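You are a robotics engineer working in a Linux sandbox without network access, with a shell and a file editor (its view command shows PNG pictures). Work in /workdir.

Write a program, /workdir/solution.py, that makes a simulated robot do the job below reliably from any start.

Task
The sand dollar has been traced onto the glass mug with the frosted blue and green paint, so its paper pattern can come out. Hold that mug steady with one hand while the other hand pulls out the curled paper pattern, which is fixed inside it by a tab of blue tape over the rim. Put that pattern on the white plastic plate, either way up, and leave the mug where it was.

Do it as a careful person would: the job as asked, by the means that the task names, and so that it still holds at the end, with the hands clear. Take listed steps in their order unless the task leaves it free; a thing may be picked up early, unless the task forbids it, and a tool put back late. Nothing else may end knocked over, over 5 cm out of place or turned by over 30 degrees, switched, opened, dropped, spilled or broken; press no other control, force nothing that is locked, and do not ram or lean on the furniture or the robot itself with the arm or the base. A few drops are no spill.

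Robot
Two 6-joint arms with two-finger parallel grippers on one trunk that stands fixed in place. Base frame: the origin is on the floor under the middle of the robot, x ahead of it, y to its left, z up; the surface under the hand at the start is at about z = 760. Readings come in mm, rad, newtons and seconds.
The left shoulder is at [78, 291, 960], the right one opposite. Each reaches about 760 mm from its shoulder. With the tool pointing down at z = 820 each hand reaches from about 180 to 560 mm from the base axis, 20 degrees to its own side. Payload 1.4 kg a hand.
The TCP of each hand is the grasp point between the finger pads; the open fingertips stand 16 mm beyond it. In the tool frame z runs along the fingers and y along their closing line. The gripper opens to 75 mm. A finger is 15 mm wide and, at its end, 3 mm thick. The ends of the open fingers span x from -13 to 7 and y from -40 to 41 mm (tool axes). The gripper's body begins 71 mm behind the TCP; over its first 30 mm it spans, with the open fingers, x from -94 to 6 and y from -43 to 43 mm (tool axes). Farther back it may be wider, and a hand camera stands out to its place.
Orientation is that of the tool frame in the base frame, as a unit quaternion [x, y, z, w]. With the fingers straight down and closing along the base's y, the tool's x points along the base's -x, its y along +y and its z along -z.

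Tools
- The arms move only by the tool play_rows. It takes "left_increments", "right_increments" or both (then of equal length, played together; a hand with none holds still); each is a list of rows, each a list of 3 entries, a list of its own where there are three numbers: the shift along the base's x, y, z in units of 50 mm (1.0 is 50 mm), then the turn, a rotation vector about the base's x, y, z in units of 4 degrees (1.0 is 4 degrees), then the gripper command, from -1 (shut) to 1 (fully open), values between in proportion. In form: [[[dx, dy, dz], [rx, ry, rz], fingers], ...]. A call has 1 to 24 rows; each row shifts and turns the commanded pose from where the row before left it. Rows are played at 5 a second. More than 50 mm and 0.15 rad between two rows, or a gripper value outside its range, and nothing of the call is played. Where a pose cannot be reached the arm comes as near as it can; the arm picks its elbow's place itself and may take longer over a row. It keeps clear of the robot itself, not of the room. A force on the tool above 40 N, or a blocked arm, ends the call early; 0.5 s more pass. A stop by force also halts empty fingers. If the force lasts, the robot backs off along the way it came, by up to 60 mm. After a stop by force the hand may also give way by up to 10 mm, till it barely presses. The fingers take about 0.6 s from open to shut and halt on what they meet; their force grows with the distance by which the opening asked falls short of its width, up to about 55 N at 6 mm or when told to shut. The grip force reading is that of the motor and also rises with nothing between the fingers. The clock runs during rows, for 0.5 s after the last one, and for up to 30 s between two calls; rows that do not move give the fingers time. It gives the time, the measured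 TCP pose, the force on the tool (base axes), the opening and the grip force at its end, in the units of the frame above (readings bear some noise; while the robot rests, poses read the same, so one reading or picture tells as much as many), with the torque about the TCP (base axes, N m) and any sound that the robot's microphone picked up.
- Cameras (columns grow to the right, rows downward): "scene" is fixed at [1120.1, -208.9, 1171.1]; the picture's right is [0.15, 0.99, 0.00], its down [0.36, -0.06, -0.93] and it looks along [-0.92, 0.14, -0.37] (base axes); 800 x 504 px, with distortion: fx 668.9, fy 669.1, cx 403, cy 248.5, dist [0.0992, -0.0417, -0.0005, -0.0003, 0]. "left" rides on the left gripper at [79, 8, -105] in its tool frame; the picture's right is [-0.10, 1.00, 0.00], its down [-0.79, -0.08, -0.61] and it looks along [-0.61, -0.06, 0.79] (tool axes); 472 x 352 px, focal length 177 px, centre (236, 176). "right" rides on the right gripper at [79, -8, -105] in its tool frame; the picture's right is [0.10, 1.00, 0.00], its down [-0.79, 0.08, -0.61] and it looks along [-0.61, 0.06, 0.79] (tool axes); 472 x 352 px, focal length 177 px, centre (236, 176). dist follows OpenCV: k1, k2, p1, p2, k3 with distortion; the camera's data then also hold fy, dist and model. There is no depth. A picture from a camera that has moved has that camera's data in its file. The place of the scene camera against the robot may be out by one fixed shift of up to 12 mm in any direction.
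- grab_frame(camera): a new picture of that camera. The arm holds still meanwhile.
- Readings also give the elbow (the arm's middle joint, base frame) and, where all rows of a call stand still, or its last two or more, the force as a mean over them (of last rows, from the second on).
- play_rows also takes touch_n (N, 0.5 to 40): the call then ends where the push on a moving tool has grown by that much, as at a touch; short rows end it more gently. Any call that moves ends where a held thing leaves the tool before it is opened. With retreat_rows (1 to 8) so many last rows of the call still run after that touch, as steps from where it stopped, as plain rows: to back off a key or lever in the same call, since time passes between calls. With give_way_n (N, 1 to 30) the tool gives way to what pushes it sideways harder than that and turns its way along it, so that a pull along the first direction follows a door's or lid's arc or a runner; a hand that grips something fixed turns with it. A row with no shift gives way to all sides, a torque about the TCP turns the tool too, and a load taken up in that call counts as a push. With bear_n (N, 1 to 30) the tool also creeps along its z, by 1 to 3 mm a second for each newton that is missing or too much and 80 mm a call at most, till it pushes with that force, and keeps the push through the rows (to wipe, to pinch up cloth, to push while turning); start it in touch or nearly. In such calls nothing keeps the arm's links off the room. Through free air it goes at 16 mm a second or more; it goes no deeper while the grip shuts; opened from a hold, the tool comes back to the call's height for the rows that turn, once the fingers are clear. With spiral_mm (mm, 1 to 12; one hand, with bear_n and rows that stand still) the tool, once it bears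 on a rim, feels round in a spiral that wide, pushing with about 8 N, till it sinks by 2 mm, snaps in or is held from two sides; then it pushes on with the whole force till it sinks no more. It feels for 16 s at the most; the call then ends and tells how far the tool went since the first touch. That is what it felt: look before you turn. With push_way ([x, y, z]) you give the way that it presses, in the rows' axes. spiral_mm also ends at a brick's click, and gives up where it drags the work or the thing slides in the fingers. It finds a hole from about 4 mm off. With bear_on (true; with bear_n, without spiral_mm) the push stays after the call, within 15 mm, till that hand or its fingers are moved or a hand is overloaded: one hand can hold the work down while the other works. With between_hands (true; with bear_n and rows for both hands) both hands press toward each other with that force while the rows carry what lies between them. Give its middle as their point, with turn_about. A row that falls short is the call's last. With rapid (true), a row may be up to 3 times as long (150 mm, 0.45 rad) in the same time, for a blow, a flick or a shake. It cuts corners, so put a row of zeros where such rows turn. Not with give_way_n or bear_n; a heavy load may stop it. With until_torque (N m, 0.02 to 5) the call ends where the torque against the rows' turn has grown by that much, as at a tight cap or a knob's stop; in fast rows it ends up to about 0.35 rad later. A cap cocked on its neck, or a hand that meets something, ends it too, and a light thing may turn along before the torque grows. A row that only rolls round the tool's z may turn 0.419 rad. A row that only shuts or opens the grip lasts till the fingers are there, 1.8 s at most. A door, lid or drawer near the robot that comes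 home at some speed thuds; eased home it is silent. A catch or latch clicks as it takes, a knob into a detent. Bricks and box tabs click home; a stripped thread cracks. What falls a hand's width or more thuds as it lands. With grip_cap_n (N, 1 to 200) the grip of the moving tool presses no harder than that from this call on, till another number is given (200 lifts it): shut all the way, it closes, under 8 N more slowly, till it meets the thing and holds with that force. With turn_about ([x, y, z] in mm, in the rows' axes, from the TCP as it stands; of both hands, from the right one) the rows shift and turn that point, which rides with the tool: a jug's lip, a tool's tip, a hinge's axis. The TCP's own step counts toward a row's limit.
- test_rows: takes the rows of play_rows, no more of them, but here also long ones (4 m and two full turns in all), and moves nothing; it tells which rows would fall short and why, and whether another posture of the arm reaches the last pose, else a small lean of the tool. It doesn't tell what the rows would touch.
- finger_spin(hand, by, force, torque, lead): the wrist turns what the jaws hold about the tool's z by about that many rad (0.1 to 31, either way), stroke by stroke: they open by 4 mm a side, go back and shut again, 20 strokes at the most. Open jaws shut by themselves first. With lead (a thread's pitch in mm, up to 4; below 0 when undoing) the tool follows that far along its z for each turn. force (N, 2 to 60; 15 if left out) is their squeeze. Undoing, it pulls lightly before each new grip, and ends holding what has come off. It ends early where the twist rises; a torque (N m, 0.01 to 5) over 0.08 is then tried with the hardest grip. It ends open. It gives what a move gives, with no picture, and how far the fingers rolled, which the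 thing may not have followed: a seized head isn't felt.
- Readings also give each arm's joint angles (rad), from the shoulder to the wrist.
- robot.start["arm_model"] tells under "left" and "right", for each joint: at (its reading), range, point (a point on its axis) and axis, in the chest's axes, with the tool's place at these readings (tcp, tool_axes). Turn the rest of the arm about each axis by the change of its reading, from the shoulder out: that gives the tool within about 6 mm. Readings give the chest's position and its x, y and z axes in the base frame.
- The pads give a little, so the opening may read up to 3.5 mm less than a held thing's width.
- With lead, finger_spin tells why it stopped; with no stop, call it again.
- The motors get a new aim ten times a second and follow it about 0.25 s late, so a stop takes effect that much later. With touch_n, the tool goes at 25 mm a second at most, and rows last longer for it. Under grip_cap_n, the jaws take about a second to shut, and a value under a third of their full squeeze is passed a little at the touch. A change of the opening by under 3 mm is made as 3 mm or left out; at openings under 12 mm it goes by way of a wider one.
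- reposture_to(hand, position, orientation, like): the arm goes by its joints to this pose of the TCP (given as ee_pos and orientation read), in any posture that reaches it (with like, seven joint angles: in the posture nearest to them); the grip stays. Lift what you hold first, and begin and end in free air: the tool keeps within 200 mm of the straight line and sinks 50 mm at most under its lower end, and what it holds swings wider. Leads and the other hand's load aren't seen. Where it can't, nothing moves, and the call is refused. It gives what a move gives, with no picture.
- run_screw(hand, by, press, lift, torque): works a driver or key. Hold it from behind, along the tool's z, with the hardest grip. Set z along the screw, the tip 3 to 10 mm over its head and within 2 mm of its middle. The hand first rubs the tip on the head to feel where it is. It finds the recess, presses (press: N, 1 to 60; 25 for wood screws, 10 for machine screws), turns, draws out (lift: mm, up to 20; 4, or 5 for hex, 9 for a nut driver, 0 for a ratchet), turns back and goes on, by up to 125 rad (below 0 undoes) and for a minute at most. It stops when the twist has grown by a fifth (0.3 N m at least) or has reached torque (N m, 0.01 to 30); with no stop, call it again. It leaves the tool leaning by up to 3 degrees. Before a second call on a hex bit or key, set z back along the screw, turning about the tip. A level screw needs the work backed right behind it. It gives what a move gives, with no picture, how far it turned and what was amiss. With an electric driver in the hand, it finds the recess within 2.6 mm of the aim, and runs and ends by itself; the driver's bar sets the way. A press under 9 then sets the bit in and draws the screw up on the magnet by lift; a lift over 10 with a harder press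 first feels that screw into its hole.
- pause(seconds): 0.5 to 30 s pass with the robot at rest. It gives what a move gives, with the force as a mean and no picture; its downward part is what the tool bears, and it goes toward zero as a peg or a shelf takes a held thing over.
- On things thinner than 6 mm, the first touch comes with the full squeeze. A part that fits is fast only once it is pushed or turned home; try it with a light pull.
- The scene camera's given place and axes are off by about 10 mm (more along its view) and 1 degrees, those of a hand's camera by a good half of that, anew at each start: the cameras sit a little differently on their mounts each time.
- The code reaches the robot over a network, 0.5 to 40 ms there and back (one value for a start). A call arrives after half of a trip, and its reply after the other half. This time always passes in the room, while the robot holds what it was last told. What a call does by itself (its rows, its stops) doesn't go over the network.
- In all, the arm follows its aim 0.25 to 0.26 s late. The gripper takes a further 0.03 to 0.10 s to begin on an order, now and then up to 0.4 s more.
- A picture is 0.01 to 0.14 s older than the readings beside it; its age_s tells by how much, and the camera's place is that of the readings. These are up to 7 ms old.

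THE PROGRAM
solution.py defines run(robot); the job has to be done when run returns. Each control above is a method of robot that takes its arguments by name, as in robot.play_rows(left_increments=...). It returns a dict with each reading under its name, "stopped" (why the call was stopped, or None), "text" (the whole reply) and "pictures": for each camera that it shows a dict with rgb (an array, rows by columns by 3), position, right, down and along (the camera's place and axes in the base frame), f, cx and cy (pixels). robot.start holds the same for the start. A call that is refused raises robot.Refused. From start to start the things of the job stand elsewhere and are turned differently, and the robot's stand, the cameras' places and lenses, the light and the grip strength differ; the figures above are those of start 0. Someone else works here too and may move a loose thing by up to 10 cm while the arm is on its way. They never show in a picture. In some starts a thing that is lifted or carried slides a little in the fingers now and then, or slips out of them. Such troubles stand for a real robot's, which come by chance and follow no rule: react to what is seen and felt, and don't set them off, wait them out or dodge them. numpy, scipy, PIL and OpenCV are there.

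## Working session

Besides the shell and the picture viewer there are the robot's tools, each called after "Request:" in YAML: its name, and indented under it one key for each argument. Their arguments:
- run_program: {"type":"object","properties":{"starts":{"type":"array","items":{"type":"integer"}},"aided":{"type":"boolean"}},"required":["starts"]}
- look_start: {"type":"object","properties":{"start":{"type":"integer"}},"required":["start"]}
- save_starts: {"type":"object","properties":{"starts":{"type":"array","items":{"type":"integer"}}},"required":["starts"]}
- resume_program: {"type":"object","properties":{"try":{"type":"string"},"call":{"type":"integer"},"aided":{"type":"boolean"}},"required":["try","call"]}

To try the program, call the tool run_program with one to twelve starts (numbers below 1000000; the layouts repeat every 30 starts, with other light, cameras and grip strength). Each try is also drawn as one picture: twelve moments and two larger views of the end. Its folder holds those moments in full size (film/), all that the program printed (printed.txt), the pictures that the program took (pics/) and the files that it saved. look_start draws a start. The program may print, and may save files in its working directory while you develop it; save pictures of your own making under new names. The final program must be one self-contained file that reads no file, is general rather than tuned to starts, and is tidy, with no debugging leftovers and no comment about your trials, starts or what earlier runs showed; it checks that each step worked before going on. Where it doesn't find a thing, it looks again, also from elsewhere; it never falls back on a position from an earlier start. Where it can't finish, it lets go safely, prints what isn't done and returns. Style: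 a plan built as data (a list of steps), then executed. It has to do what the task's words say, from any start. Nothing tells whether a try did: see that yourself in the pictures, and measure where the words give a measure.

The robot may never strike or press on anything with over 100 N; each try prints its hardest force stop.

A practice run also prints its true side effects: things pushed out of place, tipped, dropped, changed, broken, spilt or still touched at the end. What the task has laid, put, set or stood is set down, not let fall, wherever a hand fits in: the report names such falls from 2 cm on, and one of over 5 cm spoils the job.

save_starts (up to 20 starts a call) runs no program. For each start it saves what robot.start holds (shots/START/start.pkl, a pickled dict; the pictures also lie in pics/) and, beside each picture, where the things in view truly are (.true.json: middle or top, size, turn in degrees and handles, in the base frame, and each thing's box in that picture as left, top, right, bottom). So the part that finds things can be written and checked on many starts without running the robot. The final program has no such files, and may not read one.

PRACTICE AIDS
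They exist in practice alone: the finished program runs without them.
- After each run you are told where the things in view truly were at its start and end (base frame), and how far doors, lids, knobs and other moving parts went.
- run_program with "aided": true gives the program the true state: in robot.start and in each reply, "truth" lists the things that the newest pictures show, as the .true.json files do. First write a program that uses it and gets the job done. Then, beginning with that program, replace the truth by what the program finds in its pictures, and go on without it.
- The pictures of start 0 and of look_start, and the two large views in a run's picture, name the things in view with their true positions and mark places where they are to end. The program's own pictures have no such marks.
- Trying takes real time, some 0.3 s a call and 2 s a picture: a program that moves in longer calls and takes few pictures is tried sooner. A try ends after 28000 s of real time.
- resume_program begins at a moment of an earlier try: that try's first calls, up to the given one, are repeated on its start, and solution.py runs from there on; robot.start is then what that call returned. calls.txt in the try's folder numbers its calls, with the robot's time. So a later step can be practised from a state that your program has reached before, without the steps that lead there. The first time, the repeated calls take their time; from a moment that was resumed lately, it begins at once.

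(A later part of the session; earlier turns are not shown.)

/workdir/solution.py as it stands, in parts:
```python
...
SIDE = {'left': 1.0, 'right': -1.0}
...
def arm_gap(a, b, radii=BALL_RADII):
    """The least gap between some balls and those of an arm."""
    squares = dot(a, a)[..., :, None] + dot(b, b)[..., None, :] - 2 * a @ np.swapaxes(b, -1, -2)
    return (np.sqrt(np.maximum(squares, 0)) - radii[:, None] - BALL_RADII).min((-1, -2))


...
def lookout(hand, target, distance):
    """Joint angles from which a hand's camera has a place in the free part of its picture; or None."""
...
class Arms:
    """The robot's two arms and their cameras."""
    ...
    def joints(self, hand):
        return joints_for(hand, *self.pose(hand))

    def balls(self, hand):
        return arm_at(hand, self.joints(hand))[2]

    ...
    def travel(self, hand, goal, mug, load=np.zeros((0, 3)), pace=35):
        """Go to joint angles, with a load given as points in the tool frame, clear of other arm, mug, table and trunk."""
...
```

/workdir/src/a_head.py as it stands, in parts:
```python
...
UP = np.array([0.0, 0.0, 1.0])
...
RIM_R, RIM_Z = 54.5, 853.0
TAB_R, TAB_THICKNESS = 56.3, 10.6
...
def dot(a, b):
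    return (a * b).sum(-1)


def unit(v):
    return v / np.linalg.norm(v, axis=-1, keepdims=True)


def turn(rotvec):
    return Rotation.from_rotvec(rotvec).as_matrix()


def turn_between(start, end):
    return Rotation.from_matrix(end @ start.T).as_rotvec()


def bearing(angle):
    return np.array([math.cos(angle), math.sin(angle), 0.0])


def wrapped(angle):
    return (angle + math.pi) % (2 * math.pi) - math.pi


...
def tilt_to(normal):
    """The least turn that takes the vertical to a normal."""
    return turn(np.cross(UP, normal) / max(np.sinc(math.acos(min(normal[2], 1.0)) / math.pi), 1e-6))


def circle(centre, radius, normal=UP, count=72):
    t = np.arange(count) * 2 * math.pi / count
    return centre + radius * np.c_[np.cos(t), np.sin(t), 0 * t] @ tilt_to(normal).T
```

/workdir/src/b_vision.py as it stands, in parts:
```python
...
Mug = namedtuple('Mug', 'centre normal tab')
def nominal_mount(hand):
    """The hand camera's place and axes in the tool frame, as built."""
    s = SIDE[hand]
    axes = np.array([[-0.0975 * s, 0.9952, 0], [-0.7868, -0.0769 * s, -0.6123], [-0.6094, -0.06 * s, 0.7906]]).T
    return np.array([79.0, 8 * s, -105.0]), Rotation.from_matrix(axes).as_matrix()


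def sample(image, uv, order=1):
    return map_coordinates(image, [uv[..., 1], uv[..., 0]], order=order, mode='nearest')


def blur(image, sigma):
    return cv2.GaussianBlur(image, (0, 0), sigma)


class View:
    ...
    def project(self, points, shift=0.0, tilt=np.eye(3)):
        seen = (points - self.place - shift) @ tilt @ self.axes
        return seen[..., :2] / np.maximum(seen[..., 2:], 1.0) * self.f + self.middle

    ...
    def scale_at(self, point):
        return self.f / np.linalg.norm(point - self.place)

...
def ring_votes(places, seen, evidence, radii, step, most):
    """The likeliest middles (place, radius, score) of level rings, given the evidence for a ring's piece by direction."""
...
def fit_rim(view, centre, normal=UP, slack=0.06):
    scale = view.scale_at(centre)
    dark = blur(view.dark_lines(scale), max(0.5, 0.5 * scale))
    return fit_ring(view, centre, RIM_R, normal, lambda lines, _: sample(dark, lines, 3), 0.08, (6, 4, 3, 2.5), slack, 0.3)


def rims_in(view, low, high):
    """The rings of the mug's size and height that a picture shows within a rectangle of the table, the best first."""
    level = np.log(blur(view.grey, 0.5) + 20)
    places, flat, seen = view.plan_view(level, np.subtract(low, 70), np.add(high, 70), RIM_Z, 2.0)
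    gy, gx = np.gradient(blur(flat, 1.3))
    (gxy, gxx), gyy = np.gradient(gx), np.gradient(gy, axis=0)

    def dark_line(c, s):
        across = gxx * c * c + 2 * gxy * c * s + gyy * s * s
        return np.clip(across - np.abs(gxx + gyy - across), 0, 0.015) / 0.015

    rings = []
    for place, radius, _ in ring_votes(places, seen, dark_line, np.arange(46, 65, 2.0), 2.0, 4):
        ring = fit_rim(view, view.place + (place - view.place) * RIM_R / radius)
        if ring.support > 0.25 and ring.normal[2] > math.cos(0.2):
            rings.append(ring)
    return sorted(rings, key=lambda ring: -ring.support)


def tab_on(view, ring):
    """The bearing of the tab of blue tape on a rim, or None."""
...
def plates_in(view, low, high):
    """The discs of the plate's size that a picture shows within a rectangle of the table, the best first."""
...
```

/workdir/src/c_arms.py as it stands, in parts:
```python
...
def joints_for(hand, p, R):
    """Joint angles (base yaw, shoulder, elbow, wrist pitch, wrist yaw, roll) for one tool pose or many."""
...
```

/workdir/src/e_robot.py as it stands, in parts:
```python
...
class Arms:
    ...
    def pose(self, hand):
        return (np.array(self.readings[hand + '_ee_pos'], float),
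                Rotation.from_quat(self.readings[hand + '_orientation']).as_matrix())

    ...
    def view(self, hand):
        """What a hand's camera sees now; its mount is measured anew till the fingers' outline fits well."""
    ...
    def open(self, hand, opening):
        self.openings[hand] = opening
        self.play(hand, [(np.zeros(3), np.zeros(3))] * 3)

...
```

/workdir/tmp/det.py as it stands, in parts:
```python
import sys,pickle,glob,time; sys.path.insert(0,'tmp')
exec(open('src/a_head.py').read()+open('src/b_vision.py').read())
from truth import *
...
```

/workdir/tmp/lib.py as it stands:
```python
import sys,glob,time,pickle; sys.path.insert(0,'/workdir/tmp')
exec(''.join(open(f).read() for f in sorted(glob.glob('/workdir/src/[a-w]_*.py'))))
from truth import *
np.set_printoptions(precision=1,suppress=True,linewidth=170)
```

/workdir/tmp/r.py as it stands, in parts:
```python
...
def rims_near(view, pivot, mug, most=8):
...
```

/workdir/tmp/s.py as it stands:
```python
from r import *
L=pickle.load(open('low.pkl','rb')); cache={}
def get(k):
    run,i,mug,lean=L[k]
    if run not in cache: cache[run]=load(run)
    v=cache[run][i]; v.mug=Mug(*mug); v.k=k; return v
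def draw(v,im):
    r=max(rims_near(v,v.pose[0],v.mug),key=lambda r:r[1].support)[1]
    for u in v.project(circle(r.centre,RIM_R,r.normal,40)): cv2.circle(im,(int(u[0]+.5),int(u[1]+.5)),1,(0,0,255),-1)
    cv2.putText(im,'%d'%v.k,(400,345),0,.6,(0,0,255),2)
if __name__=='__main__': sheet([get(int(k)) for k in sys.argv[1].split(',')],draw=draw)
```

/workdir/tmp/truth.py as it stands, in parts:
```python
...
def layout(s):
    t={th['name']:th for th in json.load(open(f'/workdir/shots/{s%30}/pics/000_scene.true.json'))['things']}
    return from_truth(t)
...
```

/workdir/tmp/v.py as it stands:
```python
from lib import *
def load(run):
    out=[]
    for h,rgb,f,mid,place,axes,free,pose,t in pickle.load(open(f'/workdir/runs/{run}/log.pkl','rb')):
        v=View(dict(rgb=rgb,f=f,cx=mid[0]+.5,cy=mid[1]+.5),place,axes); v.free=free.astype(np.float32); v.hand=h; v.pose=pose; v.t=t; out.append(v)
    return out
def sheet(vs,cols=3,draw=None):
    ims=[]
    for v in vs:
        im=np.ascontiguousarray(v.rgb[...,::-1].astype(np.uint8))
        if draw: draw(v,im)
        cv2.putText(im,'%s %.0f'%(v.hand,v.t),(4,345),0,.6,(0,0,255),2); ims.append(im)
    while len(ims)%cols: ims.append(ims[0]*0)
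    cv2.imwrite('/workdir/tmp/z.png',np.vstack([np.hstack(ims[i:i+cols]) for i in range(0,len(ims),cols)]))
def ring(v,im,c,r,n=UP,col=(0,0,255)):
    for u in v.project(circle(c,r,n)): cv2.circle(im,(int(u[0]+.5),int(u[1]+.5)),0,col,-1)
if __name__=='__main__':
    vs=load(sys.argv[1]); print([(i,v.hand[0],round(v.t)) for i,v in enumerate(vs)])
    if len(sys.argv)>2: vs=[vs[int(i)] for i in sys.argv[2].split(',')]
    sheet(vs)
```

View /workdir/tmp/z.png

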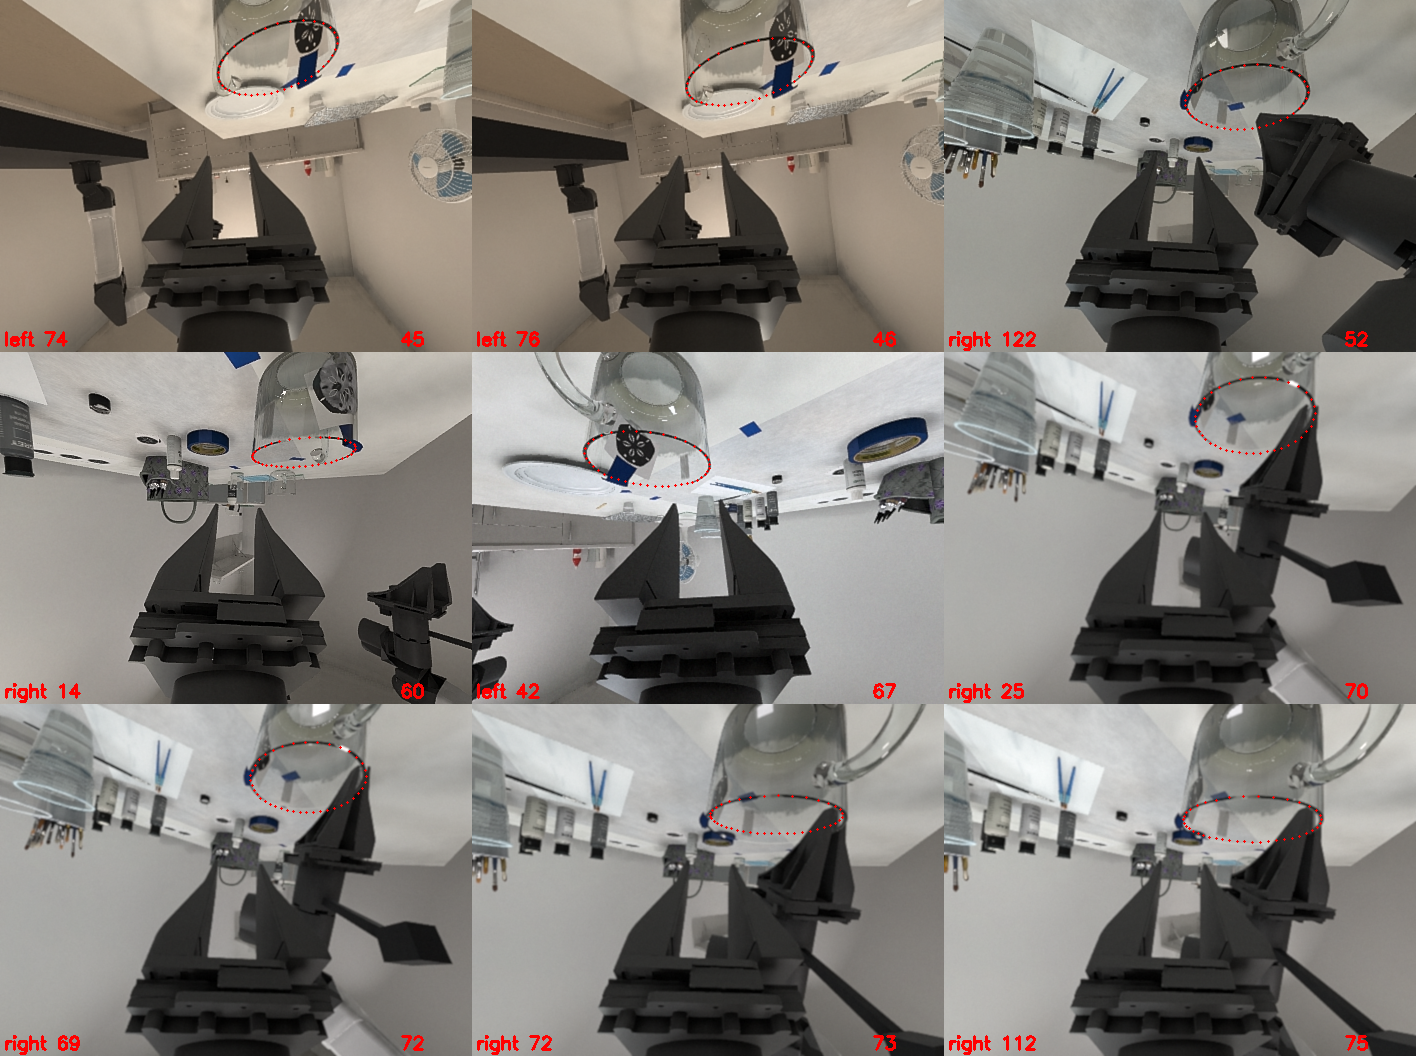

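```bash
cd /workdir/tmp; cat > t.py <<'E'
from v import *
import json,os
for run in ('012_start2','012_start4','012_start3'):
    vs=load(run); fs=sorted(f for f in os.listdir(f'../runs/{run}/pics') if f.endswith('.json') and not f.startswith('000'))
    print(run,len(vs),len(fs))
    for v,f in zip(vs,fs):
        j=json.load(open(f'../runs/{run}/pics/{f}')); p,R=v.pose; pl,ax=nominal_mount(v.hand)
        A=np.array([j['right'],j['down'],j['along']]).T
        print(f,v.hand,np.array(j['position'])-(p+R@pl),np.degrees(turn_between(R@ax,Rotation.from_matrix(A).as_matrix())),j.get('age_s'))
E
python t.py | head -90
```

```text
012_start2 30 30
001_left.json left [ 0.9 -0.9  0.6] [ 0.2 -0.1 -0. ] 0.089
002_right.json right [ 0.2  0.4 -1.2] [ 0.2 -0.   0. ] 0.113
003_left.json left [ 0.9 -0.9  0.6] [ 0.2 -0.1 -0. ] 0.117
004_right.json right [ 0.2  0.4 -1.2] [ 0.2 -0.   0. ] 0.09
006_left.json left [ 1.1 -0.8  0.5] [ 0.1 -0.1  0. ] 0.104
007_left.json left [ 1.1 -1.   0.5] [ 0.1 -0.2  0. ] 0.109
009_right.json right [ 0.2  0.3 -1.2] [ 0.2 -0.   0. ] 0.107
011_left.json left [ 1.1 -0.8  0.2] [ 0.1 -0.1  0.1] 0.092
014_right.json right [-0.2  0.7 -1.2] [ 0.1 -0.1 -0. ] 0.09
016_right.json right [-0.   0.5 -1.1] [ 0.  -0.   0.1] 0.086
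020_left.json left [ 1.3 -0.9  0.4] [ 0.1 -0.1  0.1] 0.094
027_left.json left [ 1.7 -0.7  0.4] [ 0.1 -0.1  0.1] 0.11
030_left.json left [ 1.5 -1.1  0.4] [ 0.1 -0.1  0.1] 0.1
041_right.json right [ 0.   0.8 -0.7] [-0.  -0.   0.1] 0.097
047_right.json right [-0.   0.8 -1. ] [0.1 0.  0. ] 0.114
057_right.json right [-0.   0.5 -1.6] [ 0.1 -0.1  0.1] 0.091
059_left.json left [ 1.  -0.9  0.5] [ 0.2 -0.1  0.1] 0.101
062_right.json right [-0.1  0.5 -1.6] [ 0.1 -0.1 -0. ] 0.088
064_right.json right [ 0.1  0.7 -1.2] [ 0. -0. -0.] 0.114
068_left.json left [ 1.  -0.7  0.5] [ 0.1 -0.   0.1] 0.096
071_left.json left [ 0.9 -0.6 -0.1] [ 0.1 -0.   0.1] 0.095
076_right.json right [ 0.4  0.7 -1. ] [ 0.1 -0.   0.1] 0.095
080_right.json right [ 0.1  0.5 -0.8] [ 0.1 -0.1  0. ] 0.108
082_right.json right [ 0.4  0.5 -1.2] [ 0.1 -0.1 -0. ] 0.101
086_left.json left [ 1.5 -0.7  0.1] [ 0.1 -0.   0.1] 0.109
093_left.json left [ 1.6 -0.5  0.3] [ 0.1 -0.1  0.1] 0.091
096_left.json left [ 1.7 -1.   0.4] [ 0.1 -0.   0.1] 0.105
107_right.json right [ 0.4  0.8 -1.2] [ 0.  -0.1  0.2] 0.119
110_right.json right [-0.2  0.7 -1. ] [ 0.  -0.1  0. ] 0.107
112_right.json right [ 0.   0.4 -1.3] [ 0.1 -0.1  0.1] 0.089
012_start4 34 34
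001_left.json left [0.  1.1 0.2] [-0.1 -0.1 -0. ] 0.096
002_right.json right [-0.3  0.6 -0.8] [-0.2 -0.  -0.1] 0.109
003_left.json left [0.  1.1 0.2] [-0.1 -0.1 -0. ] 0.103
004_left.json left [0.  1.1 0.2] [-0.1 -0.1 -0. ] 0.12
006_left.json left [ 0.6  0.9 -0.1] [-0.2 -0.2 -0.1] 0.095
010_left.json left [0.4 0.9 0.4] [-0.2 -0.  -0.1] 0.125
013_left.json left [0.6 0.7 0.4] [-0.  -0.  -0.1] 0.111
016_left.json left [0.5 0.8 0.5] [-0.   0.  -0.1] 0.105
022_right.json right [-0.3  0.  -1.1] [-0.  -0.1 -0.1] 0.1
030_right.json right [-0.5  0.4 -0.7] [-0.2  0.  -0. ] 0.102
039_right.json right [-0.3  0.5 -0.9] [-0.2 -0.  -0.1] 0.095
042_left.json left [0.5 0.9 0.2] [-0.1  0.  -0. ] 0.094
044_left.json left [0.2 1.2 0.2] [-0.  -0.1 -0.1] 0.096
048_left.json left [0.6 1.1 0.2] [-0.1 -0.  -0.1] 0.116
052_left.json left [0.6 0.7 0.5] [-0.1  0.  -0.1] 0.122
055_left.json left [0.6 0.9 0.6] [-0.1 -0.  -0.1] 0.126
061_right.json right [-0.5  0.1 -0.9] [-0.1 -0.   0. ] 0.117
065_right.json right [-0.5  0.5 -1.1] [-0.1 -0.1 -0.1] 0.112
074_right.json right [-0.5  0.5 -1.3] [-0.1 -0.1 -0.1] 0.114
076_left.json left [0.  1.  0.2] [-0.1 -0.  -0. ] 0.114
079_left.json left [0.2 0.5 0.6] [-0.  -0.1 -0.1] 0.119
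083_left.json left [0.6 0.9 0.5] [-0.1 -0.  -0. ] 0.125
085_left.json left [ 0.5  0.6 -0.2] [-0.1 -0.  -0.1] 0.098
088_left.json left [0.6 0.6 0.5] [-0.  -0.  -0.1] 0.112
095_right.json right [-0.6  0.6 -1.1] [-0.1 -0.  -0.1] 0.106
098_right.json right [-0.4  0.2 -1.2] [-0.1 -0.1  0. ] 0.116
107_right.json right [-0.3  0.5 -0.9] [-0.2 -0.  -0. ] 0.104
109_left.json left [0.1 1.  0.3] [-0.  -0.  -0.1] 0.111
111_left.json left [-0.1  1.  -0. ] [-0.1 -0.1 -0. ] 0.113
115_left.json left [0.5 0.9 0.4] [-0.1 -0.1 -0.1] 0.115
117_left.json left [0.5 0.8 0.2] [-0.1 -0.  -0.1] 0.105
121_left.json left [0.1 1.1 0.3] [-0.1 -0.1 -0.1] 0.099
127_right.json right [-0.6  0.3 -0.8] [-0.1  0.  -0. ] 0.094
130_right.json right [-0.6  0.1 -0.7] [-0.2  0.   0. ] 0.115
012_start3 21 21
001_left.json left [-0.3 -1.6  0.4] [ 0. -0.  0.] 0.093
002_right.json right [ 0.3 -0.  -0.9] [ 0.1  0.  -0.1] 0.081
003_left.json left [-0.2 -1.5  0.4] [ 0. -0.  0.] 0.074
004_right.json right [ 0.3 -0.  -0.9] [ 0.1  0.  -0.1] 0.091
005_left.json left [-0.2 -1.6  0.4] [ 0. -0.  0.] 0.093
007_left.json left [ 0.1 -1.5  0.6] [ 0.1  0.  -0. ] 0.094
011_left.json left [-0.3 -1.9  0.1] [ 0.  -0.1  0. ] 0.072
014_left.json left [-0.  -1.5  0.6] [ 0.1 -0.1  0. ] 0.092
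018_left.json left [-0.3 -1.7  0.4] [ 0.1 -0.1  0.2] 0.073
032_right.json right [ 0.2  0.3 -1. ] [ 0. -0. -0.] 0.073
034_left.json left [-0.2 -1.5  0.3] [-0.   0.1  0. ] 0.097
037_left.json left [-0.1 -1.7  0.2] [0.1 0.1 0. ] 0.082
041_left.json left [-0.2 -2.   0.3] [0.1 0.1 0.1] 0.079
043_right.json right [ 0.4  0.3 -1. ] [ 0. -0.  0.] 0.076
046_left.json left [-0.3 -1.4  0.5] [ 0.2  0.1 -0. ] 0.077
048_left.json left [-0.4 -1.7  0.3] [ 0.  -0.1 -0. ] 0.072
052_left.json left [-0.4 -1.7  0.1] [0.  0.1 0. ] 0.068
055_right.json right [ 0.3  0.3 -1.1] [-0. -0. -0.] 0.075
057_left.json left [-0.2 -1.5  0.1] [ 0.1  0.  -0. ] 0.072
060_left.json left [-0.4 -1.9  0.3] [0.1 0.  0.1] 0.09
064_left.json left [ 0.2 -1.7  0.3] [ 0.1  0.  -0. ] 0.065
```

```bash
cd /workdir/tmp; cat > u.py <<'E'
from s import *
def rel(a,b):
    sift=cv2.SIFT_create(contrastThreshold=0.01)
    def feats(v):
        g=cv2.resize(v.grey.astype(np.uint8),None,fx=2,fy=2,interpolation=cv2.INTER_CUBIC); m=cv2.resize(cv2.erode(v.free.astype(np.uint8),np.ones((7,7),np.uint8)),None,fx=2,fy=2)
        k,d=sift.detectAndCompute(g,m); return (np.array([p.pt for p in k])+.5)/2-.5,d
    (pa,da),(pb,db)=feats(a),feats(b)
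    ms=[m for m,n in cv2.BFMatcher().knnMatch(da,db,k=2) if m.distance<0.75*n.distance]
    ua=pa[[m.queryIdx for m in ms]]; ub=pb[[m.trainIdx for m in ms]]
    ra=unit(np.c_[(ua-a.middle)/a.f,np.ones(len(ua))])@a.axes.T; rb=unit(np.c_[(ub-b.middle)/b.f,np.ones(len(ub))])@b.axes.T
    d=np.where(ra[:,2]<-0.05,np.minimum((a.place[2]-790)/np.maximum(-ra[:,2],1e-3),900),1500)
    far=d>350
    X=a.place+ra*d[:,None]
    f=least_squares(lambda x:((unit(X-b.place)-rb@turn(x).T)[far]).ravel()*177,np.zeros(3),loss='cauchy',f_scale=1.5)
    return np.degrees(f.x),far.sum(),np.median(np.abs(f.fun))
for i,j in [(45,46),(51,52),(52,53),(42,43),(39,40),(40,41),(70,71),(72,73),(74,75),(76,77),(3,4),(4,5),(84,85),(85,86),(81,82),(82,83)]:
    a,b=get(i),get(j); r=rel(a,b)
    ra=max(rims_near(a,a.pose[0],a.mug),key=lambda r:r[1].support)[1]; rb=max(rims_near(b,b.pose[0],b.mug),key=lambda r:r[1].support)[1]
    print(i,j,r,'normal change as rot',np.degrees(np.cross(rb.normal,ra.normal)),'centre',rb.centre-ra.centre,'dq',np.degrees(joints_for(b.hand,*b.pose)-joints_for(a.hand,*a.pose)))
E
python u.py
```

```text
45 46 (array([-2.4, -3.8,  0.5]), np.int64(220), np.float64(1.369891669011356)) normal change as rot [-1.3 -2.6  0.1] centre [-10.1   4.2 -17.3] dq [  0.2  11.5 -15.3   9.9  -2.4   4.6]
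51 52 (array([ 1.3, -3.2, -0.2]), np.int64(217), np.float64(0.9564669720456894)) normal change as rot [ 0.7 -2.3 -0. ] centre [-2.7 -0.7 -7.5] dq [  0.7  14.1 -16.8   8.6   2.5  -2.3]
52 53 (array([ 0.8,  1.3, -0.3]), np.int64(102), np.float64(2.096738343183976)) normal change as rot [ 0.1  1.5 -0.1] centre [11.1  1.9  8.4] dq [ 0.7  5.2 -1.7 -1.   0.2 -0.8]
42 43 (array([ 0.7, -0.1, -0.1]), np.int64(200), np.float64(1.2094951031717218)) normal change as rot [ 0.4 -0.1 -0. ] centre [4.7 0.8 4. ] dq [  0.5  12.6 -13.6   7.    2.6  -2.7]
39 40 (array([ 0.6,  0.4, -0.3]), np.int64(269), np.float64(0.7078796350382636)) normal change as rot [-0.2  0.   0. ] centre [1.8 2.5 1.4] dq [ 2.8  3.5  1.9 -3.3 -1.6 -1.4]
40 41 (array([0.5, 0.4, 0.2]), np.int64(273), np.float64(0.6091984896532179)) normal change as rot [ 0.3 -5.5  0.1] centre [ 8.8  0.4 -4.3] dq [ 2.2  1.2  4.1 -8.8 -1.6  3.5]
70 71 (array([ 0.4, -1.2,  0.8]), np.int64(89), np.float64(1.0129731678426148)) normal change as rot [ 3.2 -0.  -0.4] centre [ 6.4 -5.1  0.8] dq [-1.3 10.9 -2.5 -5.6  6.1 -1.8]
72 73 (array([-0. , -1.8,  0.9]), np.int64(86), np.float64(1.2731285279400741)) normal change as rot [ 7.6 -2.9 -1.3] centre [ 7.8  4.1 -8.3] dq [-1.8 11.9 -3.2 -6.8  8.1 -1.5]
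74 75 (array([ 0.9, -1.8,  1. ]), np.int64(74), np.float64(1.2209615571535175)) normal change as rot [ 3.4 -1.1 -0.6] centre [ 5.9  0.6 -1.4] dq [-2.3 12.8 -3.8 -6.9  9.3 -2.4]
76 77 (array([ 0.2, -1.8,  0.9]), np.int64(75), np.float64(1.0660791120827744)) normal change as rot [ 3.4 -0.3 -0.4] centre [ 7.1 -3.8 -0.6] dq [-0.5 10.7 -1.7 -7.2  5.9 -1.7]
3 4 (array([-0.1, -1. , -0. ]), np.int64(181), np.float64(1.0098159751484053)) normal change as rot [ 1.3  0.2 -0. ] centre [-3.  -3.3  4.3] dq [ -3.2   3.9   3.4 -10.6   6.6  -5.4]
4 5 (array([ 0.1, -0.9,  0.1]), np.int64(222), np.float64(0.6854047761738462)) normal change as rot [ 2.1  1.7 -0. ] centre [-11.4 -16.4   4.9] dq [-0.3  2.1  3.4 -6.   2.2 -1.2]
84 85 (array([-0.4, -0.2,  0.1]), np.int64(317), np.float64(0.6703019166536249)) normal change as rot [1.3 0.4 0. ] centre [-0.3 -0.7 -0.1] dq [ 0.3  4.9 -1.8  0.   4.7 -1.2]
85 86 (array([ 0.1,  0.3, -0.2]), np.int64(384), np.float64(0.6982377809656235)) normal change as rot [-0.4  1.   0.1] centre [-3.1 14.9 -3.7] dq [ 2.4  0.3  4.7 -9.7 -1.9  3.5]
81 82 (array([-0.5,  0. ,  0.1]), np.int64(334), np.float64(0.5410511534121291)) normal change as rot [-0.   0.1  0. ] centre [ 1.7 -1.6  1.2] dq [ -1.9   0.1   6.6 -11.9   2.9  -4.6]
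82 83 (array([-0.1, -0.1,  0.1]), np.int64(302), np.float64(0.6608490285350042)) normal change as rot [ 1.7 -2.3 -0.1] centre [ 0.6 -0.8 -2.4] dq [-1.5  2.8  0.5 -4.   1.4 -1.3]
```

```bash
cd /workdir/tmp; cat > w.py <<'E'
from s import *
import os
rows=[]
for run in sorted(os.listdir('../runs')):
    if run[:3] not in('010','012'): continue
    s=int(run.split('start')[1]); c,tab,plate=layout(s); mug=Mug(c,UP,tab)
    for i,v in enumerate(load(run)):
        if v.t>15.5: break
        if v.place[2]-RIM_Z<50: continue
        if np.linalg.norm(v.place-c)>330: continue
        r=max(rims_near(v,v.pose[0],mug),key=lambda r:r[1].support)[1]
        if r.support>0.45: rows.append((run,v.hand,v.pose,tuple(r),c))
pickle.dump(rows,open('rows.pkl','wb'))
for back in (0,60,120,180,240,300):
    e=[]
    for run,h,(p,R),r,c in rows:
        pv=p-back*R[:,2]; e.append(pv+(r[0]-pv)@tilt_to(r[1])-c)
    e=np.array(e); print(back,len(e),'rms',np.sqrt((e**2).mean(0)),'mean',e.mean(0),'max',np.abs(e).max(0))
E
python w.py; python - <<'E'
import pickle
s=pickle.load(open('/workdir/shots/0/start.pkl','rb'))
for j in s['arm_model']['left']['joints'] if 'joints' in s['arm_model']['left'] else s['arm_model']['left']: print(j)
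E
```

```text
0 44 rms [3.2 6.2 7.2] mean [ 0.1 -2.2  2.6] max [ 8.9 15.7 26.3]
60 44 rms [5.2 5.  5.9] mean [-1.  -1.7  2.2] max [11.7 11.7 21.3]
120 44 rms [8.  4.3 4.8] mean [-2.1 -1.2  1.9] max [15.5 11.9 16.3]
180 44 rms [11.   4.5  3.7] mean [-3.2 -0.7  1.6] max [20.3 13.7 11.2]
240 44 rms [14.1  5.5  2.9] mean [-4.3 -0.2  1.2] max [26.3 15.6  8.3]
300 44 rms [17.3  6.9  2.6] mean [-5.3  0.3  0.9] max [32.4 20.3  7.6]
at
range
point
axis
slides
tcp
tool_axes
```

```bash
cd /workdir; python - <<'E'
def sub(f,a,b):
    s=open(f).read(); assert s.count(a)==1,(f,a,s.count(a)); open(f,'w').write(s.replace(a,b))
sub('src/b_vision.py',"""def rims_in(view, low, high):""",'''def line_finder(level, sigma, full):
    """A function that tells how clearly each pixel lies on a dark line across a direction, given by cosine and sine."""
    gy, gx = np.gradient(blur(level, sigma))
    (gxy, gxx), gyy = np.gradient(gx), np.gradient(gy, axis=0)

    def dark_line(c, s):
        across = gxx * c * c + 2 * gxy * c * s + gyy * s * s
        return np.clip((across - np.abs(gxx + gyy - across)) * sigma ** 2 - 0.4 * sigma * np.abs(gx * c + gy * s), 0, full) / full

    return dark_line


def rim_near(view, pivot, mug):
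    """The rim that fits best near where it's expected, given that the hand's reading is off by a tilt about a pivot."""
    scale = view.scale_at(mug.centre)
    dark_line = line_finder(np.log(blur(view.grey, 0.5) + 20), max(0.8, 0.8 * scale), 0.04)
    grow = np.ones((2 * round(1.2 * scale) + 1,) * 2, np.uint8)
    lines = np.array([cv2.dilate((dark_line(math.cos(a), math.sin(a)) * view.free).astype(np.float32), grow)
                      for a in np.arange(8) * math.pi / 8])
    tape = blur(view.blue, 2 * scale)

    def expected(normal):
        return pivot + tilt_to(normal) @ tilt_to(mug.normal).T @ (mug.centre - pivot)

    def likelihood(centre, normal):
        off, tab = centre - expected(normal), centre + tilt_to(normal) @ (TAB_R * bearing(mug.tab) - 3 * UP)
        return 0.12 * sample(tape, view.project(tab)) - dot(off, off) / 4000 - 4 * np.sum((normal - mug.normal) ** 2)

    steps = np.arange(-18, 19, 3.0)
    shifts = np.stack(np.meshgrid(steps, steps, steps), -1).reshape(-1, 3)
    guesses = []
    for tilt in itertools.product(np.radians([-6, -3, 0, 3, 6]), repeat=2):
        normal = turn([*tilt, 0]) @ mug.normal
        centres = expected(normal) + shifts
        uv = view.project(centres[:, None] + circle(np.zeros(3), RIM_R, normal, 48))
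        along = np.gradient(uv[len(uv) // 2], axis=0)
        way = np.round(np.arctan2(along[:, 0], -along[:, 1]) * 8 / math.pi).astype(int) % 8
        column, row = np.clip(np.round(uv), 0, np.subtract(view.grey.shape[::-1], 1)).astype(int).transpose(2, 0, 1)
        score = lines[way, row, column].mean(1) + likelihood(centres, normal)
        guesses += [(score[k], centres[k], normal) for k in np.argsort(-score)[:2]]
    rings = [fit_rim(view, centre, normal, 0.04) for _, centre, normal in sorted(guesses, key=lambda guess: -guess[0])[:14]]
    return max(rings, key=lambda ring: ring.support + likelihood(ring.centre[None], ring.normal)[0])


def rims_in(view, low, high):''')
sub('src/b_vision.py',"""    gy, gx = np.gradient(blur(flat, 1.3))
    (gxy, gxx), gyy = np.gradient(gx), np.gradient(gy, axis=0)

    def dark_line(c, s):
        across = gxx * c * c + 2 * gxy * c * s + gyy * s * s
        return np.clip(across - np.abs(gxx + gyy - across), 0, 0.015) / 0.015

    rings = []
    for place, radius, _ in ring_votes(places, seen, dark_line, np.arange(46, 65, 2.0), 2.0, 4):""","""    rings = []
    for place, radius, _ in ring_votes(places, seen, line_finder(flat, 1.3, 0.025), np.arange(46, 65, 2.0), 2.0, 4):""")
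E
cd tmp; cat > x.py <<'E'
from s import *
def pivot(v): return v.pose[0]-240*v.pose[1][:,2]*[1,1,0]
prev=None; rng=np.random.default_rng(0)
for k in range(len(L)):
    v=get(k)
    if v.run=='010_start2': continue
    chain=prev and prev[0].run==v.run and prev[0].i==v.i-1 and prev[0].hand==v.hand and abs(prev[0].lean-v.lean)<9
    m=prev[1] if chain else v.mug
    t=time.time(); r=rim_near(v,pivot(v),m); t=time.time()-t
    off=r.centre-(pivot(v)+tilt_to(r.normal)@tilt_to(m.normal).T@(m.centre-pivot(v)))
    a=rng.uniform(0,6.3); d=rng.uniform(35,80); f=rim_near(v,pivot(v),m._replace(centre=m.centre+d*bearing(a)))
    tab=tab_on(v,r)
    print(k,v.run[3:],'->' if chain else '  ','lean %.0f h %.0f sup %.2f'%(v.lean,(v.place-r.centre)@r.normal,r.support),off,np.degrees((r.normal-m.normal)[:2]),tab and round(math.degrees(wrapped(tab-m.tab))),'| false %.0f: %.2f %.0f'%(d,f.support,np.linalg.norm(f.centre-r.centre)),tab_on(v,f) is not None)
    prev=v,Mug(r.centre,r.normal,m.tab)
print(t)
E
python x.py
```

```text
Traceback (most recent call last):
  File "/workdir/tmp/x.py", line 6, in <module>
    if v.run=='010_start2': continue
       ^^^^^
AttributeError: 'View' object has no attribute 'run'
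```

```bash
cd /workdir/tmp; sed -i 's/v.k=k; return v/v.k=k; v.run=run; v.i=i; v.lean=lean; return v/' s.py; python x.py
```

```text
0 _start0    lean 38 h 121 sup 0.68 [ 4.9 -2.2  5.9] [-1.8 -0.1] 2 | false 47: 0.13 29 False
1 _start0 -> lean 39 h 96 sup 0.66 [ 1.7 -1.7  0.9] [-0.2  0.1] 1 | false 36: 0.65 0 True
2 _start0 -> lean 39 h 72 sup 0.61 [-1.4  0.4 -0.1] [-0.   0.1] 0 | false 76: 0.07 90 False
3 _start1    lean 54 h 103 sup 0.53 [20.4 -1.7 -3.3] [ 1.2 -1.9] 5 | false 68: 0.11 77 False
4 _start1 -> lean 53 h 61 sup 0.53 [1.6 0.9 3.8] [0.9 0.1] 6 | false 77: 0.04 100 False
5 _start1 -> lean 52 h 32 sup 0.43 [ 1.6 -1.2  0.1] [0.3 0.3] 9 | false 35: 0.39 34 False
14 _start3    lean 53 h 75 sup 0.59 [-4.8 11.9  1.5] [-6.7  2.6] 0 | false 37: 0.39 62 False
15 _start3 -> lean 61 h 56 sup 0.58 [-3.2  1.5  4.5] [ 0.  -0.4] 0 | false 43: 0.34 33 True
16 _start3 -> lean 60 h 36 sup 0.50 [-3.1 -1.1  0.1] [ 0.1 -0.5] 0 | false 59: 0.28 48 True
17 _start3    lean 36 h 134 sup 0.57 [ 8.  15.2  2.4] [-2.6 -1.4] 7 | false 54: 0.57 0 True
18 _start3 -> lean 38 h 98 sup 0.58 [-0.  -1.9  0.5] [ 0.2 -0.4] 8 | false 41: 0.20 30 True
19 _start3 -> lean 38 h 69 sup 0.58 [-1.3 -1.2 -0.4] [0.1 0. ] 9 | false 64: 0.26 78 False
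20 _start5    lean 38 h 121 sup 0.68 [-3.6 10.7  7. ] [ 1.3 -3. ] -1 | false 52: 0.06 60 False
21 _start5 -> lean 39 h 94 sup 0.66 [-0.3 -0.6 -0.2] [ 0.1 -0.2] -2 | false 79: 0.11 87 True
22 _start5 -> lean 39 h 71 sup 0.59 [ 1.8 -1.9  0.1] [-0.   0.2] -2 | false 64: 0.07 57 False
23 _start8    lean 48 h 107 sup 0.52 [-5.1 -1.3 -0.1] [ 2.3 -2.9] -11 | false 53: 0.14 25 False
24 _start8 -> lean 49 h 77 sup 0.58 [ 1.5 -1.1 -0.3] [ 0.  -0.2] -13 | false 67: 0.19 78 False
25 _start8 -> lean 50 h 44 sup 0.48 [ 0.4 -0.5 -0.4] [-0.  0.] -16 | false 49: 0.12 57 False
26 _start10    lean 62 h 67 sup 0.54 [-1.   3.7  5.6] [-0.7  0.7] 9 | false 75: 0.04 86 False
27 _start10 -> lean 61 h 43 sup 0.43 [5.4 3.1 0.2] [ 1.  -0.3] 4 | false 51: 0.24 50 False
28 _start10 -> lean 61 h 17 sup 0.47 [-0.9 -0.3  3.5] [-1.3  1.7] 5 | false 49: 0.13 34 False
29 _start11    lean 54 h 87 sup 0.62 [-1.8 10.2 -1.4] [ 2.2 -1.7] 3 | false 50: 0.23 56 False
30 _start11 -> lean 56 h 56 sup 0.59 [ 1.6 -1.7  0. ] [0.2 0.1] 3 | false 75: 0.03 84 False
31 _start11 -> lean 56 h 31 sup 0.49 [ 0.9  1.2 -1.3] [-0.  -0.2] 2 | false 63: 0.38 57 False
32 _start12    lean 54 h 88 sup 0.66 [1.7 3.4 0.5] [3.5 1.2] 10 | false 72: 0.23 80 False
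33 _start12 -> lean 54 h 56 sup 0.49 [ 3.5  1.8 -1.3] [0.1 0.2] 14 | false 46: 0.45 28 False
34 _start12 -> lean 53 h 29 sup 0.68 [ 0.7 -1.3  4. ] [-0.2 -1.1] None | false 38: 0.52 40 False
35 _start17    lean 48 h 102 sup 0.54 [-2.   4.8  1.2] [-3.2 -1.8] -5 | false 42: 0.42 23 True
36 _start17 -> lean 49 h 76 sup 0.54 [1.3 1.8 4.1] [1.9 0.8] -5 | false 71: 0.07 63 False
37 _start17 -> lean 48 h 43 sup 0.46 [-1.7  0.2 -0.2] [-0.1 -0.1] -9 | false 37: 0.45 29 True
38 _start2    lean 36 h 141 sup 0.68 [ 7.4 -7.1 -0.1] [4.6 2.4] 4 | false 44: 0.16 25 True
39 _start2    lean 63 h 75 sup 0.66 [7.7 5.5 4.6] [1.6 0.9] 6 | false 61: 0.41 30 True
40 _start2 -> lean 61 h 38 sup 0.53 [1.7 2.4 1.1] [-0.  -0.1] 6 | false 65: 0.40 71 False
41 _start2 -> lean 61 h 10 sup 0.42 [ 3.9 -0.7  5.4] [1.6 0.6] 7 | false 77: 0.63 68 False
42 _start2    lean 42 h 133 sup 0.54 [ 9.8 -2.6 -6. ] [ 5.3 -0.2] 8 | false 40: 0.23 16 True
43 _start2 -> lean 39 h 91 sup 0.52 [4.9 1.3 5.4] [0.1 0.4] 9 | false 77: 0.11 66 False
44 _start2    lean 36 h 142 sup 0.68 [0.2 1.9 0.3] [4.8 2.3] 1 | false 78: 0.13 55 False
45 _start2    lean 54 h 96 sup 0.71 [-3.9 13.2 -1.2] [3.6 0. ] -2 | false 54: 0.12 59 False
46 _start2 -> lean 55 h 75 sup 0.69 [ -6.8   2.7 -11.3] [ 2.7 -1.4] -3 | false 80: 0.45 84 False
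47 _start2    lean 36 h 141 sup 0.68 [-0.4  2.   0.2] [4.8 2.4] 1 | false 56: 0.21 48 True
48 _start2    lean 62 h 70 sup 0.54 [ 0.7 14.5  5.5] [1.3 0.8] 2 | false 57: 0.38 90 False
49 _start2 -> lean 61 h 38 sup 0.53 [2.  2.2 0.1] [0.1 0.1] 2 | false 70: 0.39 67 False
50 _start2 -> lean 61 h 8 sup 0.43 [8.8 1.  4.6] [1.7 0.2] 0 | false 68: 0.33 69 False
51 _start2    lean 42 h 132 sup 0.50 [ 2.9  9.2 -3.2] [5.  0.5] 4 | false 77: 0.06 77 False
52 _start2 -> lean 39 h 99 sup 0.50 [ 0.1  0.1 -3. ] [2.3 0.8] 5 | false 68: 0.31 71 True
53 _start2 -> lean 37 h 55 sup 0.50 [10.2  2.1  7.6] [-1.5  0.1] 8 | false 79: 0.28 73 False
54 _start20    lean 53 h 89 sup 0.60 [-4.3  9.5  5.1] [-1.9 -1.4] -7 | false 74: 0.28 101 True
55 _start20 -> lean 56 h 64 sup 0.61 [-2.5 -0.2 -0.2] [ 0.1 -0.4] -9 | false 78: 0.20 72 True
56 _start20 -> lean 56 h 28 sup 0.51 [4.2 3.7 6.1] [0.9 2.4] None | false 79: 0.43 59 False
57 _start20    lean 54 h 89 sup 0.60 [-4.5  9.8  6.1] [-1.7 -1.3] -8 | false 72: 0.28 94 True
58 _start20 -> lean 56 h 64 sup 0.57 [-1.1 -0.8  0.2] [ 0.2 -0.3] -9 | false 45: 0.13 38 False
59 _start20 -> lean 56 h 28 sup 0.50 [3.7 3.9 4.7] [0.5 2.2] None | false 77: 0.15 73 False
60 _start25    lean 62 h 62 sup 0.45 [-8.1 21.7  4.9] [-5.1 -0.9] -7 | false 59: 0.28 27 False
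61 _start25    lean 62 h 61 sup 0.44 [-6.6 23.   4.1] [-4.9 -0.8] -6 | false 77: 0.09 66 False
62 _start25    lean 62 h 63 sup 0.44 [-7.1 23.2  4.5] [-5. -1.] -7 | false 68: 0.29 86 False
63 _start25    lean 62 h 64 sup 0.45 [-7.1 22.5  4.5] [-5.  -0.8] -6 | false 36: 0.18 47 False
64 _start3    lean 61 h 52 sup 0.58 [-6.6 16.6  5.8] [-6.9  0.8] 0 | false 36: 0.34 55 True
65 _start3 -> lean 64 h 30 sup 0.54 [-5.2 -3.5  4.2] [0.1 0.3] 0 | false 58: 0.49 63 True
66 _start3 -> lean 64 h -0 sup 0.74 [-0.2 -6.   5. ] [0.8 0.5] None | false 38: 0.58 48 False
67 _start3    lean 53 h 77 sup 0.65 [-5.4 11.6  1. ] [-6.8  2.7] 0 | false 38: 0.41 50 True
68 _start3    lean 53 h 76 sup 0.62 [-5.6 11.   1.9] [-6.6  2.4] 1 | false 54: 0.23 60 False
69 _start3    lean 53 h 75 sup 0.61 [-5.9 11.1  2.4] [-6.4  2.3] 1 | false 60: 0.28 77 False
70 _start4    lean 49 h 122 sup 0.52 [ 8.7 -6.9 -8.2] [ 6.4 -4.3] 3 | false 46: 0.34 38 True
71 _start4 -> lean 47 h 62 sup 0.41 [ 6.9 -2.2 10.2] [0.  2.8] 5 | false 45: 0.22 38 False
72 _start4    lean 48 h 114 sup 0.40 [12.3 -4.4 -3. ] [ 6.7 -2.4] 4 | false 48: 0.23 19 True
73 _start4 -> lean 48 h 55 sup 0.39 [ 7.1 -0.4  7.8] [1.9 1.1] None | false 60: 0.22 56 False
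74 _start4    lean 48 h 121 sup 0.47 [14.3 -9.3 -8.6] [ 7.6 -5.3] 6 | false 60: 0.22 87 False
75 _start4 -> lean 48 h 59 sup 0.37 [ 4.5 -7.1  5.1] [-1.5  0.4] -2 | false 54: 0.33 32 False
76 _start4    lean 48 h 121 sup 0.48 [ 8.  -7.1 -9.9] [ 6.7 -4.8] 3 | false 63: 0.18 75 True
77 _start4 -> lean 48 h 75 sup 0.42 [ 6.   9.5 -9.1] [-0.4 -1.8] None | false 52: 0.30 60 False
78 _start6    lean 43 h 123 sup 0.57 [ 6.8 -1.8  2.9] [ 1.9 -2.1] 1 | false 62: 0.04 77 False
79 _start6 -> lean 42 h 89 sup 0.46 [ 2.1 -1.4  1. ] [0.4 0.1] 3 | false 42: 0.20 47 False
80 _start6 -> lean 42 h 57 sup 0.49 [-0.1 -0.3  1.1] [0.1 0.2] 3 | false 76: 0.06 71 False
81 _start7    lean 54 h 82 sup 0.69 [-1.6  2.8  7.5] [ 0.4 -2.6] 2 | false 72: 0.56 49 True
82 _start7 -> lean 54 h 55 sup 0.62 [ 1.6 -1.6  1.1] [-0.  0.] 3 | false 72: 0.14 83 False
83 _start7 -> lean 54 h 31 sup 0.53 [ 0.2 -1.1  0.8] [0.2 0.3] 3 | false 51: 0.36 41 True
84 _start9    lean 62 h 69 sup 0.68 [-1.3 -8.5 -3.6] [ 1. -4.] 3 | false 64: 0.16 64 True
85 _start9 -> lean 65 h 35 sup 0.55 [-0.6  0.6  6.4] [-0.4  1.3] 3 | false 67: 0.47 47 True
86 _start9 -> lean 65 h 15 sup 0.43 [-2.3  3.3 -0.8] [-0.7  0.3] 6 | false 41: 0.32 45 False
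3.4948487281799316
```

```bash
cd /workdir; cat > tmp/e1.py <<'E'

np.set_printoptions(precision=2,suppress=True,linewidth=190)
def run(robot):
    arms=Arms(robot); arms.openings={h:32. for h in SIDE}
    mug=Mug(np.array([580.,-66,853]),UP,math.radians(320))
    goal=lookout('right',np.array([530.4,-337.5,810]),330)
    print('start',arms.joints('right'),arms.readings['right_joint angles'],'goal',goal, 'left',arms.pose('left')[0])
    play=Arms.play
    def p(self,hand,steps,**o):
        for s in steps:
            try: play(self,hand,[s],**o)
            except Trouble as t: print(t)
            print(np.round(s[0]),np.round(np.degrees(s[1]),1),self.pose(hand)[0],self.joints(hand),self.readings['right_force'],self.readings['right_torque'],'gap %.0f'%arm_gap(self.balls('right'),self.balls('left')))
    Arms.play=p
    arms.travel('right',goal,mug)
E
cat src/[a-w]_*.py tmp/e1.py > solution.py; python - <<'E'
import pickle
s=pickle.load(open('/workdir/shots/0/start.pkl','rb'))
print(s['arm_model']['left']['range'],s['arm_model']['left']['at'])
E
```

```text
[[-2.58309, 3.01942], [-1.53589, 2.05949], [0.0, 0.0], [0.03491, 3.05433], [-1.53589, 1.53589], [0.03491, 3.10669], [-2.05949, 2.05949]] [0.44942, 0.11519, 0.0, 1.65684, 1.37043, 1.57621, 0.44663]
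```

Request:
resume_program:
  try: "012_start2"
  call: 45

```text
start 2: the program ran to its end; ended at 61 s after 12 calls; force stops 0; side effects: none; picture: runs/013_start2/film.png
truly, at the start (base frame, mm): painted glass mug middle [556.0, -75.0, 807.0], turned 36.0 degrees; taped pattern middle [608.0, -86.0, 822.0], turned 36.0 degrees; plastic plate middle [518.0, -360.0, 769.0], turned 22.0 degrees; blank glass mug middle [713.0, 631.0, 807.0], turned 70.0 degrees
truly, at the end (base frame, mm): painted glass mug middle [558.0, -73.0, 807.0], turned 39.0 degrees; taped pattern middle [611.0, -82.0, 822.0], turned 39.0 degrees; plastic plate middle [518.0, -360.0, 769.0], turned 22.0 degrees; mixing cup middle [720.0, -435.0, 780.0], turned -90.0 degrees; soft-grip round brush middle [849.0, -48.0, 764.0], turned 22.0 degrees; upturned paint cap middle [845.0, 71.0, 768.0], turned -70.0 degrees; soft-grip flat brush middle [850.0, -35.0, 765.0], turned 18.0 degrees; paper towel middle [862.0, -67.0, 761.0], its own corners [[731.0, -39.0, 761.0], [787.0, -178.0, 761.0], [993.0, -95.0, 761.0], [938.0, 43.0, 761.0]], 100% lying open; blue-stained cup middle [863.0, -177.0, 820.0], turned -90.0 degrees; stirring stick middle [670.0, -550.0, 761.0], turned -84.0 degrees; masking tape roll middle [791.0, 259.0, 772.0], turned -65.0 degrees; primer cap middle [858.0, 221.0, 841.0], turned -6.0 degrees
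truly, parts that move: grey bottle flip lid turns from 0 (shut) to 150 (open) degrees: -0 at the start, -0 to -0 on the way, -0 at the end
start [ 0.2   1.09  0.24  1.31  0.45 -0.53] [0.204, 1.075, 0.0, 0.271, 1.295, 1.124, -0.536] goal [-0.08  0.16  1.6   0.96  0.   -0.  ] left [513.8 -23.6 942.6]
[ -2. -13.   5.] [-0.7  0.9 -3. ] [ 593.1 -147.9  992.4] [ 0.19  1.02  0.31  1.29  0.43 -0.51] [-4.0, -0.6, -1.6] [0.08, -0.13, 0.04] gap 67
[ -7. -25.  10.] [-1.4  1.7 -6.1] [ 585.8 -173.7  987.3] [ 0.15  1.03  0.28  1.36  0.39 -0.45] [4.9, 0.6, -0.9] [0.01, 0.05, 0.04] gap 78
[-11. -25.   8.] [-1.3  1.5 -6.1] [ 577.7 -198.1 1017.9] [ 0.12  0.82  0.57  1.23  0.33 -0.4 ] [3.8, 0.6, 2.6] [0.01, 0.05, 0.11] gap 75
[-15. -24.   6.] [-1.2  1.4 -6.1] [ 563.6 -222.3 1016.5] [ 0.09  0.71  0.77  1.16  0.28 -0.33] [-8.3, -0.7, -5.6] [0.14, -0.08, 0.01] gap 80
[-18. -23.   4.] [-1.2  1.3 -6.2] [ 549.1 -246.3 1011.7] [ 0.06  0.63  0.91  1.12  0.23 -0.28] [7.2, 0.3, 0.9] [0.04, -0.11, 0.08] gap 89
[-22. -22.   1.] [-1.2  1.1 -6.2] [ 521.6 -269.  1013.4] [ 0.03  0.51  1.08  1.09  0.17 -0.22] [1.8, 0.3, -1.2] [0.02, -0.08, 0.12] gap 94
[-24. -20.  -1.] [-1.1  1.  -6.1] [ 498.1 -289.4 1015.2] [-0.    0.41  1.21  1.07  0.12 -0.16] [3.4, 0.6, 2.3] [0.03, 0.01, 0.05] gap 104
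[-25. -18.  -3.] [-1.1  0.8 -5.9] [ 470.6 -306.8 1010.6] [-0.03  0.3   1.37  1.03  0.07 -0.1 ] [1.6, 0.1, -0.4] [0.06, 0.06, 0.06] gap 114
[-27. -16.  -6.] [-1.1  0.7 -5.7] [ 448.  -323.1 1009.8] [-0.07  0.21  1.5   0.99  0.03 -0.04] [6.4, -0.2, 2.8] [0.01, 0.04, 0.02] gap 127
[-14.  -7.  -4.] [-0.5  0.3 -2.8] [ 433.9 -329.4 1005.7] [-0.08  0.16  1.56  0.98  0.01 -0.02] [7.5, 0.6, 3.2] [0.01, 0.06, 0.04] gap 133
```

```bash
cd /workdir/tmp; cat > y.py <<'E'
from v import *
ims=[]
for run in ('010_start0','010_start1','010_start3','010_start5','010_start8','012_start6','012_start7','012_start9','012_start10','012_start11','012_start12','012_start17'):
    vs=load(run); c,tab,plate=layout(int(run.split('start')[1]))
    cand=[v for v in vs if v.t>55 and plates_in(v,plate[:2]-40,plate[:2]+40) and abs(v.pose[1][2,1])<.2]
    if not cand: continue
    v=cand[-1]; r=plates_in(v,plate[:2]-40,plate[:2]+40)[0]
    u=v.project(r.centre); M=np.array([[4,0,190-4*u[0]],[0,4,190-4*u[1]]]); im=cv2.warpAffine(v.rgb[...,::-1].astype(np.uint8),M,(380,380),flags=cv2.INTER_CUBIC)
    cv2.putText(im,run,(4,20),0,.6,(0,0,255),2); ims.append(im)
while len(ims)%4: ims.append(ims[0]*0)
cv2.imwrite('z.png',np.vstack([np.hstack(ims[i:i+4]) for i in range(0,len(ims),4)]))
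E
python y.py
```

```text
(no output)
```

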